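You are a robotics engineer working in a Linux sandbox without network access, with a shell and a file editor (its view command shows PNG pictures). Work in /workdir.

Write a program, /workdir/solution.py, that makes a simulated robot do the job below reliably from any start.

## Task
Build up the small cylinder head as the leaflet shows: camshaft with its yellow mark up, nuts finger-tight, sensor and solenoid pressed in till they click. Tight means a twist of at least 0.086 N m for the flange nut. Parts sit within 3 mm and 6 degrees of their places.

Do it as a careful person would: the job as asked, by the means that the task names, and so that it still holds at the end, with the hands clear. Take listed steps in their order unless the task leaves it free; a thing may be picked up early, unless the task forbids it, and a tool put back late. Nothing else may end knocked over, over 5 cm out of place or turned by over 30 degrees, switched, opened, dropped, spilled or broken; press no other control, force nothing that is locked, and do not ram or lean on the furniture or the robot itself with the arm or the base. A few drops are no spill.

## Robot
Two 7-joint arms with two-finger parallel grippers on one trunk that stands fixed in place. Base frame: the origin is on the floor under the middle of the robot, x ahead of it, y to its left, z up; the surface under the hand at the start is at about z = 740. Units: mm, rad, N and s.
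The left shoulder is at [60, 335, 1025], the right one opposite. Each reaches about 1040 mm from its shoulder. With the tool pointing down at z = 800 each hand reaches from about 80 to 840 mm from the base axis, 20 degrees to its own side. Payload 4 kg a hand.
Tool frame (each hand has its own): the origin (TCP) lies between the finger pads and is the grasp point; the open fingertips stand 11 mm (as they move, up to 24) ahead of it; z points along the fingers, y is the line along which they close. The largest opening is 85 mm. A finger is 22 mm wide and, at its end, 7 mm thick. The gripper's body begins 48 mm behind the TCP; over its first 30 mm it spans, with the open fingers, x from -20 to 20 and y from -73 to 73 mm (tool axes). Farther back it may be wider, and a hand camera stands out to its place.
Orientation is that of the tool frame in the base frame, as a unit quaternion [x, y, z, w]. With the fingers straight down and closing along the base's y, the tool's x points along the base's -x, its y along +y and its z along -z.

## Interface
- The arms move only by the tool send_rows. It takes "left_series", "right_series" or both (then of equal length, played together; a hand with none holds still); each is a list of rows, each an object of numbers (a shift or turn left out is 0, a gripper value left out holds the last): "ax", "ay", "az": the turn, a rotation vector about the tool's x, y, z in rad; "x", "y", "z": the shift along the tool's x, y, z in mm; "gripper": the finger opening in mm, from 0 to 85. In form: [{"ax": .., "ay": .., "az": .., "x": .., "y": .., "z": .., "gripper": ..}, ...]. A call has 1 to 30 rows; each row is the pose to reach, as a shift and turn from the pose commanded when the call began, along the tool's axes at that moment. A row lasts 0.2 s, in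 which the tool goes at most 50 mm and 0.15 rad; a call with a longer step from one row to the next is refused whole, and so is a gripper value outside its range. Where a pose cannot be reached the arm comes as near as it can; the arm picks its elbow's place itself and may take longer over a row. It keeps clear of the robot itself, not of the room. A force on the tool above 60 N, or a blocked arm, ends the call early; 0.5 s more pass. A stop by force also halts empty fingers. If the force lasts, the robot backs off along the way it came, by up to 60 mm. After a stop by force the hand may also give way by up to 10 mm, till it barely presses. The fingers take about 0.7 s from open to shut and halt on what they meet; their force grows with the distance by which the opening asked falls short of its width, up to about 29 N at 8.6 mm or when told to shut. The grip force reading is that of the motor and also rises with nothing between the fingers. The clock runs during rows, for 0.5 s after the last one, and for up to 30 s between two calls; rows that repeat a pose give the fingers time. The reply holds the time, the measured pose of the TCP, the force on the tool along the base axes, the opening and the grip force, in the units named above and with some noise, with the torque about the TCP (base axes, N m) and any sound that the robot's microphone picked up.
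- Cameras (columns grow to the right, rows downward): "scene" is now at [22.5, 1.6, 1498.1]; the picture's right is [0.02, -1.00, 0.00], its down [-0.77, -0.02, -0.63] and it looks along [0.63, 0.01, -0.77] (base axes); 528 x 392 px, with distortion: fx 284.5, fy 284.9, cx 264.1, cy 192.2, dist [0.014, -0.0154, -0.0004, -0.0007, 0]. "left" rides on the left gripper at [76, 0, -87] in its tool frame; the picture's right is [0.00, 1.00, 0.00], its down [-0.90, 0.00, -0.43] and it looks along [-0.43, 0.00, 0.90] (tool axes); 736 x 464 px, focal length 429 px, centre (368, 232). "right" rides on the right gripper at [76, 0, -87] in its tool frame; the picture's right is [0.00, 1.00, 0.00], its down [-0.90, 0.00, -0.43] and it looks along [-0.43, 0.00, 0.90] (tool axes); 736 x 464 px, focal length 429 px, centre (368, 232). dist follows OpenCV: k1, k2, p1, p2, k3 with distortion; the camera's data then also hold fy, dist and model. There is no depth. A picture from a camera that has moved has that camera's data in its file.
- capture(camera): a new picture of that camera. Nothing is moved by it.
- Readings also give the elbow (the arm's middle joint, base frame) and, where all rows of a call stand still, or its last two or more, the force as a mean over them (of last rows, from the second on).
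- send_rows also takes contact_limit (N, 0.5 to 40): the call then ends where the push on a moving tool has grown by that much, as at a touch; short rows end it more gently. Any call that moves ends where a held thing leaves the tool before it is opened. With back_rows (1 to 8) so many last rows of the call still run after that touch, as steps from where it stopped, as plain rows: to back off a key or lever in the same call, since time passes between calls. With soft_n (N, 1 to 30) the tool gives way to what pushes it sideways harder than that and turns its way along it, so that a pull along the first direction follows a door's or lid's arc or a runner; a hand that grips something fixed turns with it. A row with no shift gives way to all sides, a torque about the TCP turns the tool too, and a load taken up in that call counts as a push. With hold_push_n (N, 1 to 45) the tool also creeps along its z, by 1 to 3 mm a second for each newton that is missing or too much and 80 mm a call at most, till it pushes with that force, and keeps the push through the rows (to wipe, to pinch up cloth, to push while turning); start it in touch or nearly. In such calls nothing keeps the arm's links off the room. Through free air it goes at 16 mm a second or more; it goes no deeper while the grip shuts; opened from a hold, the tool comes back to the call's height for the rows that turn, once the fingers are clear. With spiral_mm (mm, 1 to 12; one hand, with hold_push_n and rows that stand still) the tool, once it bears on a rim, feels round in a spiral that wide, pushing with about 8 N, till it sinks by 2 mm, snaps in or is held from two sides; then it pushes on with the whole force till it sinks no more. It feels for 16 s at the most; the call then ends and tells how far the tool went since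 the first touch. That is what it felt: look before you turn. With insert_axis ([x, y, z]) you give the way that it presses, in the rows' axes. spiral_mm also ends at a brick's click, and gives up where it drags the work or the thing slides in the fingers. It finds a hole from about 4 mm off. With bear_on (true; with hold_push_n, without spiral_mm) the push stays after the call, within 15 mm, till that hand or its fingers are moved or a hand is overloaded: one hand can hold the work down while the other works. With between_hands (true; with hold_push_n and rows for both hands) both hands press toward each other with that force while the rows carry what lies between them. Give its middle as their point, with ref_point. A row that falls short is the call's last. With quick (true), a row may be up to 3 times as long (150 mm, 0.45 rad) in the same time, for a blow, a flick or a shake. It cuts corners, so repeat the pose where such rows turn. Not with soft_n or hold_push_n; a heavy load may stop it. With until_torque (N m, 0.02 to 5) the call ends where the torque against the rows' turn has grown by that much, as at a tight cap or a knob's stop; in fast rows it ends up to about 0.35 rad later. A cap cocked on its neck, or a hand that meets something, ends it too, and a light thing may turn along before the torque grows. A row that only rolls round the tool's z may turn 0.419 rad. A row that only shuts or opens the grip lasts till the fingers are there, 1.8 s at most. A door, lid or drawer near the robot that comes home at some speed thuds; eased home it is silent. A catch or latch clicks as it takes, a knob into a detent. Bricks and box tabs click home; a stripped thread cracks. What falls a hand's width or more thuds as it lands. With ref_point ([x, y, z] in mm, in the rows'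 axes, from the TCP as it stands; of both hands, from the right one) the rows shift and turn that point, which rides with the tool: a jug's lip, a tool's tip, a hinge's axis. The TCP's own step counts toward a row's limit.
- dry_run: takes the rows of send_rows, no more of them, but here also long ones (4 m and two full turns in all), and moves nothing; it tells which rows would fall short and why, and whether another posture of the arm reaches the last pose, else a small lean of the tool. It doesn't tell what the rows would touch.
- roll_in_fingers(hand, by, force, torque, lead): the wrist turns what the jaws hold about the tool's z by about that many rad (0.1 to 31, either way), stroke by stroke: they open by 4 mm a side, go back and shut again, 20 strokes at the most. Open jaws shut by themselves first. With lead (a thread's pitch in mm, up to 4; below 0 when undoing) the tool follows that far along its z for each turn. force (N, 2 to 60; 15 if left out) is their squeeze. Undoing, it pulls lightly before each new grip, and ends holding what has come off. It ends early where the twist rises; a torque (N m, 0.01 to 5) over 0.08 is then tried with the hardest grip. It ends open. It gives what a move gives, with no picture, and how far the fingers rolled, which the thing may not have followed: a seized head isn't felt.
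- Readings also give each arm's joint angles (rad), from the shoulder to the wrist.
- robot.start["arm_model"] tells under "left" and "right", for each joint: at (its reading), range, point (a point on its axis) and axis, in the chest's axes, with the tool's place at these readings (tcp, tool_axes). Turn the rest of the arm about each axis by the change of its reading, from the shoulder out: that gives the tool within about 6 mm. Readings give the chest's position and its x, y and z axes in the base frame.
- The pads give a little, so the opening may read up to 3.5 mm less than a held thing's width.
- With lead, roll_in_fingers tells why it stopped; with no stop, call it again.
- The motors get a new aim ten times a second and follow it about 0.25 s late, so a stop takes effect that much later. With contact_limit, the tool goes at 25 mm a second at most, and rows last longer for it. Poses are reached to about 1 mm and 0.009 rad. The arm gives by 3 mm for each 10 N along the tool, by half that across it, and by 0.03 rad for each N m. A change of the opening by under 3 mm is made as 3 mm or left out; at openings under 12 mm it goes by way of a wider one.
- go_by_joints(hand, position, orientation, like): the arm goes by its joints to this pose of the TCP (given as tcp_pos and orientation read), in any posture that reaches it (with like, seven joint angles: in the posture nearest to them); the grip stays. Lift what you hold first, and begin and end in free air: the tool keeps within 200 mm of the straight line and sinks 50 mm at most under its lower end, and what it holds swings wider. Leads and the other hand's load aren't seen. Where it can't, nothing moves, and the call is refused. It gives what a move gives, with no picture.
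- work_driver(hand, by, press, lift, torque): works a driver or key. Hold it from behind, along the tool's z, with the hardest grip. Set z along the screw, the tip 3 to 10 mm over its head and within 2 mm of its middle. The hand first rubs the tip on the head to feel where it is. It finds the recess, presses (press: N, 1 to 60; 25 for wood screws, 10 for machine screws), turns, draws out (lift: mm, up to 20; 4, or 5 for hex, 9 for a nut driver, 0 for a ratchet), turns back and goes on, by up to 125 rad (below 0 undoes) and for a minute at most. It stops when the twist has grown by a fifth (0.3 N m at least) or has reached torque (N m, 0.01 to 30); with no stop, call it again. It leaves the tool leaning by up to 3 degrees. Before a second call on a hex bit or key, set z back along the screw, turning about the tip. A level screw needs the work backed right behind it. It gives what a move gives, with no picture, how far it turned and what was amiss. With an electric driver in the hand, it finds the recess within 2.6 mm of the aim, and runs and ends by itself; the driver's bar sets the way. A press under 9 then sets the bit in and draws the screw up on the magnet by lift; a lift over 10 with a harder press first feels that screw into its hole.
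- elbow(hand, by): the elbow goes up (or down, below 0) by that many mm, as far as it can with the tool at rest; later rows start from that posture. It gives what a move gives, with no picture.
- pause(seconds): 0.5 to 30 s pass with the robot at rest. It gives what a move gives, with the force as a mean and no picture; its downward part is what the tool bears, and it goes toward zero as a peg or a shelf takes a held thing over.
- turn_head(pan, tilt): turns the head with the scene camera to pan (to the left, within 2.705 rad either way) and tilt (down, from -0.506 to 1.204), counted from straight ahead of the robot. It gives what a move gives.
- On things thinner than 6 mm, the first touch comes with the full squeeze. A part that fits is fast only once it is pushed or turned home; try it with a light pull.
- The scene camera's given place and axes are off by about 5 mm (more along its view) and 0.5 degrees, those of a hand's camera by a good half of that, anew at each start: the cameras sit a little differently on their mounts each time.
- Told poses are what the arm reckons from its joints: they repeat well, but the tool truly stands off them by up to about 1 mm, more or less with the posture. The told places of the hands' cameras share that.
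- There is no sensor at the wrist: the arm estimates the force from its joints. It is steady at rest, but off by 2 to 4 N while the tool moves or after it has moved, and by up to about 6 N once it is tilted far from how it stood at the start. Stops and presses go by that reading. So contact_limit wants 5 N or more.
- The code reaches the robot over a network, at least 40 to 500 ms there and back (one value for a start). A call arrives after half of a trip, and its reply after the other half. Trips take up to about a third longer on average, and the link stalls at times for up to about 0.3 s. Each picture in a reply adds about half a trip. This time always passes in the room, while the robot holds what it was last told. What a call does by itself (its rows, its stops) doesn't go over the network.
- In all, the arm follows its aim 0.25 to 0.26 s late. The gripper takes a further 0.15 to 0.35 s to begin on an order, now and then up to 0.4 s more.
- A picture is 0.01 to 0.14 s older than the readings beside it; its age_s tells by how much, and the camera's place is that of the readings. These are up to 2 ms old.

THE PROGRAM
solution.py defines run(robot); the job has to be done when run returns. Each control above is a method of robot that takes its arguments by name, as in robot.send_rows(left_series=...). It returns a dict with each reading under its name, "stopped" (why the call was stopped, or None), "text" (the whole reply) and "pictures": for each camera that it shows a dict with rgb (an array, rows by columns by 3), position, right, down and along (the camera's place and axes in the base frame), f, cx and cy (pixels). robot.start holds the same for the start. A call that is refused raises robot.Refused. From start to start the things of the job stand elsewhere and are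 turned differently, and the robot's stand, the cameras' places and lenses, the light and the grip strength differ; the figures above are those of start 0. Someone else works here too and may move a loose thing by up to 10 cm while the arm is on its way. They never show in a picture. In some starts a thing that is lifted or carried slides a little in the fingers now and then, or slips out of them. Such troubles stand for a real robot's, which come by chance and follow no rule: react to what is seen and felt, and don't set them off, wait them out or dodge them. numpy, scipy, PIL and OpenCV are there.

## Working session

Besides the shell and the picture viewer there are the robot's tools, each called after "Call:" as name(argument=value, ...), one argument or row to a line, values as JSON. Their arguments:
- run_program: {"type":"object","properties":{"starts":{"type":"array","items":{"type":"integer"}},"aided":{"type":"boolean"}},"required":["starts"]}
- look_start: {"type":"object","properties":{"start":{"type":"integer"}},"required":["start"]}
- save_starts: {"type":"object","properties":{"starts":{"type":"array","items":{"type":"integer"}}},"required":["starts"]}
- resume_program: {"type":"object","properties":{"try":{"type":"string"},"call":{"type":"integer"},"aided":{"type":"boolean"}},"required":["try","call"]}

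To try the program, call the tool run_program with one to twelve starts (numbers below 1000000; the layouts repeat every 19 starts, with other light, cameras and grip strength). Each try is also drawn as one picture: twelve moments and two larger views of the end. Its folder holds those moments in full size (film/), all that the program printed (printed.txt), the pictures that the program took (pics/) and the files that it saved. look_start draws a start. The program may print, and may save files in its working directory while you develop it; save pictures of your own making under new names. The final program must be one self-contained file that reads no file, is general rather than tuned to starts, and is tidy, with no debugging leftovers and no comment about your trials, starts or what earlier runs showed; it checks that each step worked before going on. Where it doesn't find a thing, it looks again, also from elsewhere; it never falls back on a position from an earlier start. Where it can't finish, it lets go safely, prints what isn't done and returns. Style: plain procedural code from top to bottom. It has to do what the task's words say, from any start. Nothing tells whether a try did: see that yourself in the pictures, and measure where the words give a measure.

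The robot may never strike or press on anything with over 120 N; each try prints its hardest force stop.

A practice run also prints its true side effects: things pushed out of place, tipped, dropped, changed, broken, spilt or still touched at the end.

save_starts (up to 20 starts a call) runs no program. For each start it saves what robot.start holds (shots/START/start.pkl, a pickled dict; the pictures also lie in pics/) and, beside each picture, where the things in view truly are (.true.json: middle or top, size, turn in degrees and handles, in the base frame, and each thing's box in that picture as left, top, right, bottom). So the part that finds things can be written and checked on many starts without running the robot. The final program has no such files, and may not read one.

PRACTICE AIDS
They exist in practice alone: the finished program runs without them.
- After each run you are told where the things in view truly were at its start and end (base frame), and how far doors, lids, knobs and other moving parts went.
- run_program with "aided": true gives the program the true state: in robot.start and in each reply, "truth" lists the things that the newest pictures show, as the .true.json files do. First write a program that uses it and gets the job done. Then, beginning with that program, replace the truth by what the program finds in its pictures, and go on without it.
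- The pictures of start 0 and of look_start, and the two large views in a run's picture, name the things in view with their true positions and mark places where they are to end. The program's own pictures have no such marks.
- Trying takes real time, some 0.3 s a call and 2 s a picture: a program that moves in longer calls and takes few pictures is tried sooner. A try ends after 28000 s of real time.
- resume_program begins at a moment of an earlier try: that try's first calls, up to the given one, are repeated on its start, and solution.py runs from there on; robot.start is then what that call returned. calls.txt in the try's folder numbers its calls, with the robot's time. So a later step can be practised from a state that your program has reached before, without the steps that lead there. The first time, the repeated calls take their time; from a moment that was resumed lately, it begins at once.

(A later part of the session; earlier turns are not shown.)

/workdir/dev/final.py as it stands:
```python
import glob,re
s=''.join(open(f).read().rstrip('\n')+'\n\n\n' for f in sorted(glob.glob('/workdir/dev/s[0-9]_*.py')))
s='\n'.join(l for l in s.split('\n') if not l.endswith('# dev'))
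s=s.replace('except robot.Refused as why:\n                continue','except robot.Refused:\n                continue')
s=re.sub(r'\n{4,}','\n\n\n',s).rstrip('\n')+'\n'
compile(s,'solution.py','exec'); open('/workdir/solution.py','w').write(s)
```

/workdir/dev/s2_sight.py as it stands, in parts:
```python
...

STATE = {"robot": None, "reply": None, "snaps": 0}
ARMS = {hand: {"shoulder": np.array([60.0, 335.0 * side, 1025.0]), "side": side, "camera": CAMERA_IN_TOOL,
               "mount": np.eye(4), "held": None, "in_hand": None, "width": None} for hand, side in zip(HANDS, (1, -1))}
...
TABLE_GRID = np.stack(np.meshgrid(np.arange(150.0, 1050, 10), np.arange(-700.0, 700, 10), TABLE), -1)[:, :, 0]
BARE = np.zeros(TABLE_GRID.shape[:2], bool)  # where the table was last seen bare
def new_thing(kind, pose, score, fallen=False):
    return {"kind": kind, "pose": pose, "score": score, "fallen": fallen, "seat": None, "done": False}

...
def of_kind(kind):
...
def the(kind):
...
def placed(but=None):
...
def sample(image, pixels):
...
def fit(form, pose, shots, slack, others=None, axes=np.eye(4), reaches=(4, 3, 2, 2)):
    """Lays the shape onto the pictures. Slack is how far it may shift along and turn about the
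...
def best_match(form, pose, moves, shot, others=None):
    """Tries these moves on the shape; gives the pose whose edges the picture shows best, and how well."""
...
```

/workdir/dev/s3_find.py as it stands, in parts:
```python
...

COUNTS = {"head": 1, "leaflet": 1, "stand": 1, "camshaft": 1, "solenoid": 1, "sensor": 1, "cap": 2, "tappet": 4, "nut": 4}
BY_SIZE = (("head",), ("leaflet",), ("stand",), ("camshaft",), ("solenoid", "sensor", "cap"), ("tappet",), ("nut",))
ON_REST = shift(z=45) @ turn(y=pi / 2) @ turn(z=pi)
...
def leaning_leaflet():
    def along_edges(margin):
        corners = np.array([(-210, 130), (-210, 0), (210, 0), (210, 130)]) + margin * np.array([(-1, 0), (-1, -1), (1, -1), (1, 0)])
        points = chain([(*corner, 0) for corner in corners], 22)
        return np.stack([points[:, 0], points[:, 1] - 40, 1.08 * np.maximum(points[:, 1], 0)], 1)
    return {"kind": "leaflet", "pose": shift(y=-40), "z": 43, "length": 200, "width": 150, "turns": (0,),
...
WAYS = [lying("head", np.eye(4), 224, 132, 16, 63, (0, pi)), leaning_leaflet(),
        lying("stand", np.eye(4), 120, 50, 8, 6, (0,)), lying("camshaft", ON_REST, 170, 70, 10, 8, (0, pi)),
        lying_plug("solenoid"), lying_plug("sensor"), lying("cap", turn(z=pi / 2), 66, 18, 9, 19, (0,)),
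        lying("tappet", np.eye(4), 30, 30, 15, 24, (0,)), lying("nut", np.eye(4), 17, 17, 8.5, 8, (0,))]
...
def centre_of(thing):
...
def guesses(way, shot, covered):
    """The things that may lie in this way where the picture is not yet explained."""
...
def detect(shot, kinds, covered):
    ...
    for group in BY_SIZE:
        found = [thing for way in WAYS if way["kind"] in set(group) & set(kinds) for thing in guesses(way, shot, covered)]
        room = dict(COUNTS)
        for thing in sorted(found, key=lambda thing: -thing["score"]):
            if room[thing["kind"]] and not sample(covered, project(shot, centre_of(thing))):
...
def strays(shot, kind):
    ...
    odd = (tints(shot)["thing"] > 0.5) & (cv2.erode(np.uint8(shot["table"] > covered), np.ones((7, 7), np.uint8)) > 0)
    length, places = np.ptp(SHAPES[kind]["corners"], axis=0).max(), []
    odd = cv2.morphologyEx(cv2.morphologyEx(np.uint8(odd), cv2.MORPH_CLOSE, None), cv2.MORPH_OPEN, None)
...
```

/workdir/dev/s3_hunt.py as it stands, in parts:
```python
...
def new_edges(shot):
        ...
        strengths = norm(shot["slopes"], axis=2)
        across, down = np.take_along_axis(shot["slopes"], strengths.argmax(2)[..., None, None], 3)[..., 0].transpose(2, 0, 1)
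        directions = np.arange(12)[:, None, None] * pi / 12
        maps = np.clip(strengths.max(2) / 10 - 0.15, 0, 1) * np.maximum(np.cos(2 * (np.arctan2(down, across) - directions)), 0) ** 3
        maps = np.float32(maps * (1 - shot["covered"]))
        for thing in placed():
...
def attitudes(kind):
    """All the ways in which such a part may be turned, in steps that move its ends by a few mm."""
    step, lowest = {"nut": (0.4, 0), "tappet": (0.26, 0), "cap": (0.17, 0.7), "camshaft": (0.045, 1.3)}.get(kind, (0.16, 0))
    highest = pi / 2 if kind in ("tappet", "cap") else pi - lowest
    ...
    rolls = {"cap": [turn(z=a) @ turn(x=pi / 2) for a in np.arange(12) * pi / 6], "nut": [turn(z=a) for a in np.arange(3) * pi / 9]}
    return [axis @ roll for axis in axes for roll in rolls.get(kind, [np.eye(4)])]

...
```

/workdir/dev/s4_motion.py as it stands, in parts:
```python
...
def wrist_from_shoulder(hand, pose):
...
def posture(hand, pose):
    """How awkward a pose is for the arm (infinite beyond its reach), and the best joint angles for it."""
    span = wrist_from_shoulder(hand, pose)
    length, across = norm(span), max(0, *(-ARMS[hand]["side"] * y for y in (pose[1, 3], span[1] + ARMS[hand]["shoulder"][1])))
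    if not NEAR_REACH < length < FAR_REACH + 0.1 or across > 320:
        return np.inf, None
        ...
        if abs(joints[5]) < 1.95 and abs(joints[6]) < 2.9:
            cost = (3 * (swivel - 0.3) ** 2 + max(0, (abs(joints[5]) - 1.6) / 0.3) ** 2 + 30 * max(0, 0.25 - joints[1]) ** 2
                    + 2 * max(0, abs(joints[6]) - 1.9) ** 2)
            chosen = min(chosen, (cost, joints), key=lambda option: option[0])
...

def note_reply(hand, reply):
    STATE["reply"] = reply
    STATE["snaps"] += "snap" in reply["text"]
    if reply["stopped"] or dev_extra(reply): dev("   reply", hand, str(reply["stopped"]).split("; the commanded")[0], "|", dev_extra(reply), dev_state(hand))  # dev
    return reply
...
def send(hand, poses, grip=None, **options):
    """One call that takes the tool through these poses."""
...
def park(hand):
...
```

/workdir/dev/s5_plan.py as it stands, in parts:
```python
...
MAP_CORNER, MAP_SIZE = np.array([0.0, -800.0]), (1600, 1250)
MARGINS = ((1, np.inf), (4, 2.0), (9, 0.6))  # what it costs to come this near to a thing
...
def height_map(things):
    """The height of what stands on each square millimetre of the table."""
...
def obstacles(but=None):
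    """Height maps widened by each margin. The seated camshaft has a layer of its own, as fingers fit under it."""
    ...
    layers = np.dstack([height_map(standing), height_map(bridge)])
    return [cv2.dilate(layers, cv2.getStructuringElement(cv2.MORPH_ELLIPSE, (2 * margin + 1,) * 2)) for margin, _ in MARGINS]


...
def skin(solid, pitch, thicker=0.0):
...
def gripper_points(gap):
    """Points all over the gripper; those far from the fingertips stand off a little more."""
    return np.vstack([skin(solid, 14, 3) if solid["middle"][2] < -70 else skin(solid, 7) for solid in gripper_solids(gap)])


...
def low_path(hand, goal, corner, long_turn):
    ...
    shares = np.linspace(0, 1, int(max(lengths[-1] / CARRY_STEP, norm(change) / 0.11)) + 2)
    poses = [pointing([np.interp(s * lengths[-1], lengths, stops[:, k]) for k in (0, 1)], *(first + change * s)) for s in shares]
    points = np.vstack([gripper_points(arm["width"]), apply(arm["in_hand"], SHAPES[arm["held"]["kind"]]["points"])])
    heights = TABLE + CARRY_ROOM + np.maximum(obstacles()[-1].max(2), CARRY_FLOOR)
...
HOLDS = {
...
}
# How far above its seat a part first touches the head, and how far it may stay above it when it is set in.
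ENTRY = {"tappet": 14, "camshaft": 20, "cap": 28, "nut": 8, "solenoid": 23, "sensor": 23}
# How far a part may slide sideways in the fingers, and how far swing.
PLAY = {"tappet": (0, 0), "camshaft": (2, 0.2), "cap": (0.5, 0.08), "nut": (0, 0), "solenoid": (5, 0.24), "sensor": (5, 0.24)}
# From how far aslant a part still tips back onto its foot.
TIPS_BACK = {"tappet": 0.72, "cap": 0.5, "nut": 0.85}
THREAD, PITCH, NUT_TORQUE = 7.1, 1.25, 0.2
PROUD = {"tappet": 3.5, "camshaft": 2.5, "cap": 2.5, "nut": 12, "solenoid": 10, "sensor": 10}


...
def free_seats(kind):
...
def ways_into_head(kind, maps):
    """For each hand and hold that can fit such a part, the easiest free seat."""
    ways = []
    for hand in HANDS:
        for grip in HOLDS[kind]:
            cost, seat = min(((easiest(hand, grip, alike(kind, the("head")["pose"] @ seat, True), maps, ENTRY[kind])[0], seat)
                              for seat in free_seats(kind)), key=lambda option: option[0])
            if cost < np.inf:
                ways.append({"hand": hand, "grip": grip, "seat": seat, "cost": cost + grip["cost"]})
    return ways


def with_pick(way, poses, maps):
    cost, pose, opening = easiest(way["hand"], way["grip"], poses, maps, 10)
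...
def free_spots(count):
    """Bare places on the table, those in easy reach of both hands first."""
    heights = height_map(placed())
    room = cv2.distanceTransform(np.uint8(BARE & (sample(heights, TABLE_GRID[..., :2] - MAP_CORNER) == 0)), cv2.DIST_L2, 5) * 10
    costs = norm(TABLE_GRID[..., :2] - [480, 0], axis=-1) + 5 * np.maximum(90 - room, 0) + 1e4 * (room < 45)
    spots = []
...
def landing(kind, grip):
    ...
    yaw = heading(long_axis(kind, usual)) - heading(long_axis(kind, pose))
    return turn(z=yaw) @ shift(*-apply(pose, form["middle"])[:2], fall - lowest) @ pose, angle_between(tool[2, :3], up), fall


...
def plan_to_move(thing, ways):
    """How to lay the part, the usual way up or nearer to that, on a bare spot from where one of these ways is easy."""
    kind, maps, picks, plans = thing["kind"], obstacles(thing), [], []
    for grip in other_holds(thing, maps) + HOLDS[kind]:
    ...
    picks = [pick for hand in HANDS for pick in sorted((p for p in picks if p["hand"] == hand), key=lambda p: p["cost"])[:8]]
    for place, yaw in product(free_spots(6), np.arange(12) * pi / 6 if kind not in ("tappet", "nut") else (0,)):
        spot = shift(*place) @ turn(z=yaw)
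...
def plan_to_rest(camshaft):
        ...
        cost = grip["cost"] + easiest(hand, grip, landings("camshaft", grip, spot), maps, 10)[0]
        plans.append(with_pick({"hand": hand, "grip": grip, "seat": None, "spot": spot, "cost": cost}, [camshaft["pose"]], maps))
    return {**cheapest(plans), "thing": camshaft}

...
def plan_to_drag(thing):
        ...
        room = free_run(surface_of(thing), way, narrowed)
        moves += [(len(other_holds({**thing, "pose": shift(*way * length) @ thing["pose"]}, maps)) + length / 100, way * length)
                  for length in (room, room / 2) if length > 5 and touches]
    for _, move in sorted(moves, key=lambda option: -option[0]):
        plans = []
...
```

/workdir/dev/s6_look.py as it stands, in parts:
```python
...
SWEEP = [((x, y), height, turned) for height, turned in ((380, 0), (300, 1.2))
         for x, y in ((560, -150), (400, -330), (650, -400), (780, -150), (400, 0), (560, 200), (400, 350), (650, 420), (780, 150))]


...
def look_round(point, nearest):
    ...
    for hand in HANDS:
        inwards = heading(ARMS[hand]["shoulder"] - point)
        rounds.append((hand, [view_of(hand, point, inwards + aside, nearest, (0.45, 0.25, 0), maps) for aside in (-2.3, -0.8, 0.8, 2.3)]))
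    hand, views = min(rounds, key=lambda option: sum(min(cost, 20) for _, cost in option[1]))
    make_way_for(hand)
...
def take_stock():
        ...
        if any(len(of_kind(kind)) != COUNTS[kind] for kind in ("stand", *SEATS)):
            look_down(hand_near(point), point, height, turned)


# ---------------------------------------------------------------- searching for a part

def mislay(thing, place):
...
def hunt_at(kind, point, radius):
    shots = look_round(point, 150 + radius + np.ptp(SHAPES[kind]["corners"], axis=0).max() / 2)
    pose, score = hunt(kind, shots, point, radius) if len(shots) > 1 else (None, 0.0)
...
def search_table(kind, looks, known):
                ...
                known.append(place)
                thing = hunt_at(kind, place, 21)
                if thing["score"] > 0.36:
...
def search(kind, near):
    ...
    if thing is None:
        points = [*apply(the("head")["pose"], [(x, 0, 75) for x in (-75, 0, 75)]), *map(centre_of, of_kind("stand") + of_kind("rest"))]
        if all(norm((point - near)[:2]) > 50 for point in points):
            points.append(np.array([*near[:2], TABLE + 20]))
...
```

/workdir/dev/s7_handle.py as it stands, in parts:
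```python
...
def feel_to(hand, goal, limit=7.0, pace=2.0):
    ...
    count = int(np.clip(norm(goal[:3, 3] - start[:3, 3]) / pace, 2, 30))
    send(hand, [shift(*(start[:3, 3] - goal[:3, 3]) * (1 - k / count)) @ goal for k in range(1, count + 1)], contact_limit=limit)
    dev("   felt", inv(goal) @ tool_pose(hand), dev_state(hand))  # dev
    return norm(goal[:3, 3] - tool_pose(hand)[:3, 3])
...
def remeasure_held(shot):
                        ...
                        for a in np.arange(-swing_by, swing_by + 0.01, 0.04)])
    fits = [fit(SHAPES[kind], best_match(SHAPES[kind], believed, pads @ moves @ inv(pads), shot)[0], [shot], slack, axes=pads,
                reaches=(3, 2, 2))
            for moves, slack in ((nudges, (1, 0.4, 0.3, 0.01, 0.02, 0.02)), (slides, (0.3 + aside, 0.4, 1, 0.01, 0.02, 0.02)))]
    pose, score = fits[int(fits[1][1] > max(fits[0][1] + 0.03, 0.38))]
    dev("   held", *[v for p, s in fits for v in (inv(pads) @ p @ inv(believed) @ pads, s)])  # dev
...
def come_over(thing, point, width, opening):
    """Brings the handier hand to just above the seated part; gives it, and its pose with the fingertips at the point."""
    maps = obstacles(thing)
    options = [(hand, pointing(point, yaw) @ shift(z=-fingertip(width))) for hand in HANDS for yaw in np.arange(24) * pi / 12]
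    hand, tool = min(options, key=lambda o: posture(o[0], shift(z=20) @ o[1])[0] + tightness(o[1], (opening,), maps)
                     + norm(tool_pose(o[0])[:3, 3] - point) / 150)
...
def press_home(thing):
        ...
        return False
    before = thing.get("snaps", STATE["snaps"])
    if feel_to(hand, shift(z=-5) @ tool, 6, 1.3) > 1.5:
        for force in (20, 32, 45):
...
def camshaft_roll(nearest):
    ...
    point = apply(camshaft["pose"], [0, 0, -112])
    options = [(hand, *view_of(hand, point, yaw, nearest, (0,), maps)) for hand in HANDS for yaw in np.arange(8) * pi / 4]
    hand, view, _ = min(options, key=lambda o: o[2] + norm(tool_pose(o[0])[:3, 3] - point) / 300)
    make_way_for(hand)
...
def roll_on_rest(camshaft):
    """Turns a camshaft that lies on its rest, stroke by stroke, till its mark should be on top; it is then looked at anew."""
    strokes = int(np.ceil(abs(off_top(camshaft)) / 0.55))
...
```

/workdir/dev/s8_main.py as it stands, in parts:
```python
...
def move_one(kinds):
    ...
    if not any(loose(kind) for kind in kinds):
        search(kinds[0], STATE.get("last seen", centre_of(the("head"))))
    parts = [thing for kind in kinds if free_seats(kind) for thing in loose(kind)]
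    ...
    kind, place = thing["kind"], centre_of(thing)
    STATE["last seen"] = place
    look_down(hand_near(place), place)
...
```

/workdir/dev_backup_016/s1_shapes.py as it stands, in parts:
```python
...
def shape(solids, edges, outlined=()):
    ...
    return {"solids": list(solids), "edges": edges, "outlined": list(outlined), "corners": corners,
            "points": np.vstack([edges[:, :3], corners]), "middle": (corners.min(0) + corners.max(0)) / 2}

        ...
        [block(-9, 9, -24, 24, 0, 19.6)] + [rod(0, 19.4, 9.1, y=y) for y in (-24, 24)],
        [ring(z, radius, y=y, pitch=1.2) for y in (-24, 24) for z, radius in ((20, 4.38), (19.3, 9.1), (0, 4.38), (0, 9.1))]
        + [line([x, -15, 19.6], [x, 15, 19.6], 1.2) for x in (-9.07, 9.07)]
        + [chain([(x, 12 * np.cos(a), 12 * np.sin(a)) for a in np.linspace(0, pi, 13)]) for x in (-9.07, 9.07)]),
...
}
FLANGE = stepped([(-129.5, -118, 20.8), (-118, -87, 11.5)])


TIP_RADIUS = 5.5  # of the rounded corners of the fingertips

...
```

```bash
cd /workdir/dev; cp ../solution.py /tmp/before.py; cat > /tmp/e.py <<'E'
import sys; sys.path.insert(0,'/workdir/dev')
from ed import *
rep('s1_shapes.py','''        [ring(z, radius, y=y, pitch=1.2) for y in (-24, 24) for z, radius in''','''        [ring(z, radius, y=y, pitch=1.2)
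         for y in (-24, 24) for z, radius in''')
rep('s1_shapes.py','''FLANGE = stepped([(-129.5, -118, 20.8), (-118, -87, 11.5)])


TIP''','''FLANGE = stepped([(-129.5, -118, 20.8), (-118, -87, 11.5)])
TIP''')
rep('s2_sight.py','''STATE = {"robot": None, "reply": None, "snaps": 0}''','''STATE = {"robot": None, "reply": None, "snaps": 0, "last seen": None}''')
rep('s2_sight.py','''"seat": None, "done": False}''','''"seat": None, "done": False, "snaps": None}''')
rep('s3_find.py','''"sensor": 1, "cap": 2, "tappet": 4, "nut": 4}''','''"sensor": 1,
          "cap": 2, "tappet": 4, "nut": 4}''')
rep('s3_find.py','''        corners = np.array([(-210, 130), (-210, 0), (210, 0), (210, 130)]) + margin * np.array([(-1, 0), (-1, -1), (1, -1), (1, 0)])
        points = chain([(*corner, 0) for corner in corners], 22)
''','''        side = 210 + margin
        points = chain([(-side, 130, 0), (-side, -margin, 0), (side, -margin, 0), (side, 130, 0)], 22)
''')
rep('s3_find.py','''        found = [thing for way in WAYS if way["kind"] in set(group) & set(kinds) for thing in guesses(way, shot, covered)]
        room = dict(COUNTS)
''','''        ways, room = [way for way in WAYS if way["kind"] in group and way["kind"] in kinds], dict(COUNTS)
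        found = [thing for way in ways for thing in guesses(way, shot, covered)]
''')
rep('s3_hunt.py','''        across, down = np.take_along_axis(shot["slopes"], strengths.argmax(2)[..., None, None], 3)[..., 0].transpose(2, 0, 1)
        directions = np.arange(12)[:, None, None] * pi / 12
        maps = np.clip(strengths.max(2) / 10 - 0.15, 0, 1) * np.maximum(np.cos(2 * (np.arctan2(down, across) - directions)), 0) ** 3
''','''        slopes = np.take_along_axis(shot["slopes"], strengths.argmax(2)[..., None, None], 3)[..., 0]
        askew = np.arctan2(slopes[..., 1], slopes[..., 0]) - np.arange(12)[:, None, None] * pi / 12
        maps = np.clip(strengths.max(2) / 10 - 0.15, 0, 1) * np.maximum(np.cos(2 * askew), 0) ** 3
''')
sub('s3_hunt.py','''    step, lowest = {"nut"''','''    return [axis @ roll''','''    step = {"nut": 0.4, "tappet": 0.26, "cap": 0.17, "camshaft": 0.045}.get(kind, 0.16)
    lowest = {"cap": 0.7, "camshaft": 1.3}.get(kind, 0)
    highest = pi / 2 if kind in ("tappet", "cap") else pi - lowest
    axes = [turn(z=yaw) @ turn(y=tilt)
            for tilt in np.linspace(lowest, highest, 1 + 2 * round((highest - lowest) / step / 2))
            for yaw in np.linspace(0, 2 * pi, 1 + int(2 * pi * np.sin(tilt) / step), endpoint=False)]
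    rolls = {"cap": [turn(z=a) @ turn(x=pi / 2) for a in np.arange(12) * pi / 6],
             "nut": [turn(z=a) for a in np.arange(3) * pi / 9]}
''')
rep('s4_motion.py','''    span = wrist_from_shoulder(hand, pose)
    length, across = norm(span), max(0, *(-ARMS[hand]["side"] * y for y in (pose[1, 3], span[1] + ARMS[hand]["shoulder"][1])))
''','''    span, arm = wrist_from_shoulder(hand, pose), ARMS[hand]
    length, across = norm(span), max(0, *(-arm["side"] * y for y in (pose[1, 3], span[1] + arm["shoulder"][1])))
''')
rep('s4_motion.py','''** 2 + 30 * max(0, 0.25 - joints[1]) ** 2
                    + 2 * max''','''** 2
                    + 30 * max(0, 0.25 - joints[1]) ** 2 + 2 * max''')
rep('s5_plan.py','''    return [cv2.dilate(layers, cv2.getStructuringElement(cv2.MORPH_ELLIPSE, (2 * margin + 1,) * 2)) for margin, _ in MARGINS]
''','''    discs = [cv2.getStructuringElement(cv2.MORPH_ELLIPSE, (2 * margin + 1,) * 2) for margin, _ in MARGINS]
    return [cv2.dilate(layers, disc) for disc in discs]
''')
rep('s5_plan.py','''else skin(solid, 7) for solid in gripper_solids(gap)])''','''else skin(solid, 7)
                      for solid in gripper_solids(gap)])''')
rep('s5_plan.py','''    poses = [pointing([np.interp(s * lengths[-1], lengths, stops[:, k]) for k in (0, 1)], *(first + change * s)) for s in shares]
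''','''    places = np.stack([np.interp(shares * lengths[-1], lengths, stops[:, k]) for k in (0, 1)], 1)
    poses = [pointing(place, *(first + change * share)) for place, share in zip(places, shares)]
''')
rep('s5_plan.py','''"nut": (0, 0), "solenoid": (5, 0.24)''','''"nut": (0, 0),
        "solenoid": (5, 0.24)''')
sub('s5_plan.py','''    ways = []
    for hand in HANDS:''','def with_pick','''    ways, seats = [], free_seats(kind)
    poses = [alike(kind, the("head")["pose"] @ seat, True) for seat in seats]
    for hand, grip in product(HANDS, HOLDS[kind]):
        costs = [easiest(hand, grip, options, maps, ENTRY[kind])[0] + grip["cost"] for options in poses]
        if min(costs) < np.inf:
            ways.append({"hand": hand, "grip": grip, "seat": seats[np.argmin(costs)], "cost": min(costs)})
    return ways


''')
rep('s5_plan.py','''    heights = height_map(placed())
    room = cv2.distanceTransform(np.uint8(BARE & (sample(heights, TABLE_GRID[..., :2] - MAP_CORNER) == 0)), cv2.DIST_L2, 5) * 10
''','''    heights = sample(height_map(placed()), TABLE_GRID[..., :2] - MAP_CORNER)
    room = cv2.distanceTransform(np.uint8(BARE & (heights == 0)), cv2.DIST_L2, 5) * 10
''')
rep('s5_plan.py','''    return turn(z=yaw) @ shift(*-apply(pose, form["middle"])[:2], fall - lowest) @ pose, angle_between(tool[2, :3], up), fall
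''','''    pose = turn(z=yaw) @ shift(*-apply(pose, form["middle"])[:2], fall - lowest) @ pose
    return pose, angle_between(tool[2, :3], up), fall
''')
sub('s5_plan.py','''    kind, maps, picks, plans = thing["kind"], obstacles(thing), [], []''','''    for place, yaw in product(free_spots(6)''','''    kind, maps, grips, picks, plans = thing["kind"], obstacles(thing), [], [], []
    for grip in other_holds(thing, maps) + HOLDS[kind]:
        _, tips_by, fall = landing(kind, grip)
        cost = grip["cost"] + 2 + 3 * tips_by + 12 * (tips_by > TIPS_BACK.get(kind, pi)) + fall
        grips.append({"grip": grip, "seat": None, "cost": cost})
    for hand in HANDS:
        options = [with_pick({**grip, "hand": hand}, [thing["pose"]], maps) for grip in grips]
        picks += sorted(options, key=lambda option: option["cost"])[:8]
''')
rep('s5_plan.py','''        plans.append(with_pick({"hand": hand, "grip": grip, "seat": None, "spot": spot, "cost": cost}, [camshaft["pose"]], maps))
''','''        way = {"hand": hand, "grip": grip, "seat": None, "spot": spot, "cost": cost}
        plans.append(with_pick(way, [camshaft["pose"]], maps))
''')
rep('s5_plan.py','''        moves += [(len(other_holds({**thing, "pose": shift(*way * length) @ thing["pose"]}, maps)) + length / 100, way * length)
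                  for length in (room, room / 2) if length > 5 and touches]
''','''        for length in (room, room / 2):
            if length > 5 and touches:
                holds = other_holds({**thing, "pose": shift(*way * length) @ thing["pose"]}, maps)
                moves.append((len(holds) + length / 100, way * length))
''')
rep('s5_plan.py','''# How far above its seat a part first touches the head, and how far it may stay above it when it is set in.
ENTRY = {"tappet": 14, "camshaft": 20, "cap": 28, "nut": 8, "solenoid": 23, "sensor": 23}
''','''# How far above its seat a part first touches the head, and how far it may stay above it when it is set in.
ENTRY = {"tappet": 14, "camshaft": 20, "cap": 28, "nut": 8, "solenoid": 23, "sensor": 23}
PROUD = {"tappet": 3.5, "camshaft": 2.5, "cap": 2.5, "nut": 12, "solenoid": 10, "sensor": 10}
''')
rep('s5_plan.py','''THREAD, PITCH, NUT_TORQUE = 7.1, 1.25, 0.2
PROUD = {"tappet": 3.5, "camshaft": 2.5, "cap": 2.5, "nut": 12, "solenoid": 10, "sensor": 10}
''','''THREAD, PITCH, NUT_TORQUE = 7.1, 1.25, 0.2
''')
rep('s6_look.py','''(780, -150), (400, 0), (560, 200), (400, 350), (650, 420), (780, 150))]''','''(780, -150), (400, 0),
                      (560, 200), (400, 350), (650, 420), (780, 150))]''')
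rep('s6_look.py','''        inwards = heading(ARMS[hand]["shoulder"] - point)
        rounds.append((hand, [view_of(hand, point, inwards + aside, nearest, (0.45, 0.25, 0), maps) for aside in (-2.3, -0.8, 0.8, 2.3)]))
''','''        yaws = heading(ARMS[hand]["shoulder"] - point) + np.array([-2.3, -0.8, 0.8, 2.3])
        rounds.append((hand, [view_of(hand, point, yaw, nearest, (0.45, 0.25, 0), maps) for yaw in yaws]))
''')
rep('s6_look.py','''        points = [*apply(the("head")["pose"], [(x, 0, 75) for x in (-75, 0, 75)]), *map(centre_of, of_kind("stand") + of_kind("rest"))]
''','''        points = [apply(the("head")["pose"], (x, 0, 75)) for x in (-75, 0, 75)]
        points += [centre_of(holder) for holder in of_kind("stand") + of_kind("rest")]
''')
rep('s6_look.py','''150 + radius + np.ptp(SHAPES[kind]["corners"], axis=0).max() / 2)''','''150 + radius + SHAPES[kind]["length"] / 2)''')
rep('s6_look.py','''hunt_at(kind, place, 21)''','''hunt_at(kind, place, max(21, SHAPES[kind]["length"] / 5))''')
rep('s3_find.py','''np.ptp(SHAPES[kind]["corners"], axis=0).max(), []''','''SHAPES[kind]["length"], []''')
rep('s1_shapes.py','''"middle": (corners.min(0) + corners.max(0)) / 2}''','''"middle": (corners.min(0) + corners.max(0)) / 2,
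            "length": np.ptp(corners, axis=0).max()}''')
rep('s7_handle.py','''    send(hand, [shift(*(start[:3, 3] - goal[:3, 3]) * (1 - k / count)) @ goal for k in range(1, count + 1)], contact_limit=limit)
''','''    poses = [shift(*(start[:3, 3] - goal[:3, 3]) * (1 - k / count)) @ goal for k in range(1, count + 1)]
    send(hand, poses, contact_limit=limit)
''')
sub('s7_handle.py','''    fits = [fit(SHAPES[kind], best_match''','''    pose, score = fits[int''','''    fits = []
    for moves, slack in ((nudges, (1, 0.4, 0.3)), (slides, (0.3 + aside, 0.4, 1))):
        pose = best_match(SHAPES[kind], believed, pads @ moves @ inv(pads), shot)[0]
        fits.append(fit(SHAPES[kind], pose, [shot], (*slack, 0.01, 0.02, 0.02), axes=pads, reaches=(3, 2, 2)))
''')
rep('s7_handle.py','''"""Brings the handier hand to just above the seated part; gives it, and its pose with the fingertips at the point."""''','''"""Brings the handier hand over the seated part; gives it, and its pose with the fingertips at the point."""''')
rep('s7_handle.py','''shift(z=-fingertip(width))) for hand in HANDS for yaw''','''shift(z=-fingertip(width)))
               for hand in HANDS for yaw''')
rep('s7_handle.py','''nearest, (0,), maps)) for hand in HANDS for yaw''','''nearest, (0,), maps))
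               for hand in HANDS for yaw''')
rep('s7_handle.py','''"""Turns a camshaft that lies on its rest, stroke by stroke, till its mark should be on top; it is then looked at anew."""''','''"""Turns the mark of a camshaft on its rest to the top, stroke by stroke; it is then looked at anew."""''')
rep('s7_handle.py','''    before = thing.get("snaps", STATE["snaps"])
''','''    before = STATE["snaps"] if thing["snaps"] is None else thing["snaps"]
''')
rep('s8_main.py','''STATE.get("last seen", centre_of(the("head")))''','''STATE["last seen"]''')
rep('s6_look.py','''            look_down(hand_near(point), point, height, turned)


# ---''','''            look_down(hand_near(point), point, height, turned)
    STATE["last seen"] = centre_of(the("head"))


# ---''')
rep('s8_main.py','''    for hand in HANDS:
        lay_aside(hand)
        park(hand)
''','''    for hand in HANDS:
        try:
            lay_aside(hand)
            park(hand)
        except robot.Refused as why:
            print("The %s hand could not be taken clear: %s" % (hand, why))
''')
E
python3 /tmp/e.py; python3 final.py; python3 undef.py ../solution.py; awk 'length>120' ../solution.py; python3 -m pyflakes ../solution.py 2>&1 | head; python3 -m pycodestyle --max-line-length=120 ../solution.py 2>&1| head -3; cd ..; python3 /tmp/d.py 2>&1 | tail -3
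```

```text
unused local {'covered'} cover
unused local {'hand'} note_reply
unused globals {'run'}
python3.13: No module named pyflakes
python3.13: No module named pycodestyle
    t=time.time(); p=f(c); print(time.time()-t,p['cost'],p.get('hand'),S._f(p.get('spot')))
                                                                       ^^^^
AttributeError: module 'solution' has no attribute '_f'
```

```bash
cd /workdir/dev; sed -i 's/note_reply(hand, /note_reply(/' s*.py; sed -i 's/note_reply(hand,/note_reply(/' devlib.py ex8.py; python3 - <<'E'
from ed import *
rep('s4_motion.py','''    if reply["stopped"] or dev_extra(reply)''','''    hand = __import__("sys")._getframe(1).f_locals["hand"]  # dev
    if reply["stopped"] or dev_extra(reply)''')
E
./build.sh; (cd ..; python3 /tmp/d.py | tail -2); python3 final.py; python3 undef.py ../solution.py; grep -n "note_reply" ../solution.py; cp ../solution.py /workdir/dev/final_v1.py
```

```text
23 [-15.36378271   1.0015531   -5.20651372] [50.1257632   5.72957795  0.        ] <[754.77 334.82 782.55] [-0.19 86.27 90.7]>
3.063484914425053 left <[754.54 319.94 761.78] [89.12 -0.05 0]> <[0 -0 43.76] [-90 86.27 90]>
unused local {'covered'} cover
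unused globals {'run'}
917:def note_reply(reply):
937:    return note_reply(STATE["robot"].send_rows(**rows_for(hand, poses, grip), **options))
991:            return not note_reply(reply)["stopped"]
1854:        reply = note_reply(STATE["robot"].roll_in_fingers(hand=hand, by=31, lead=PITCH, torque=NUT_TORQUE))
```

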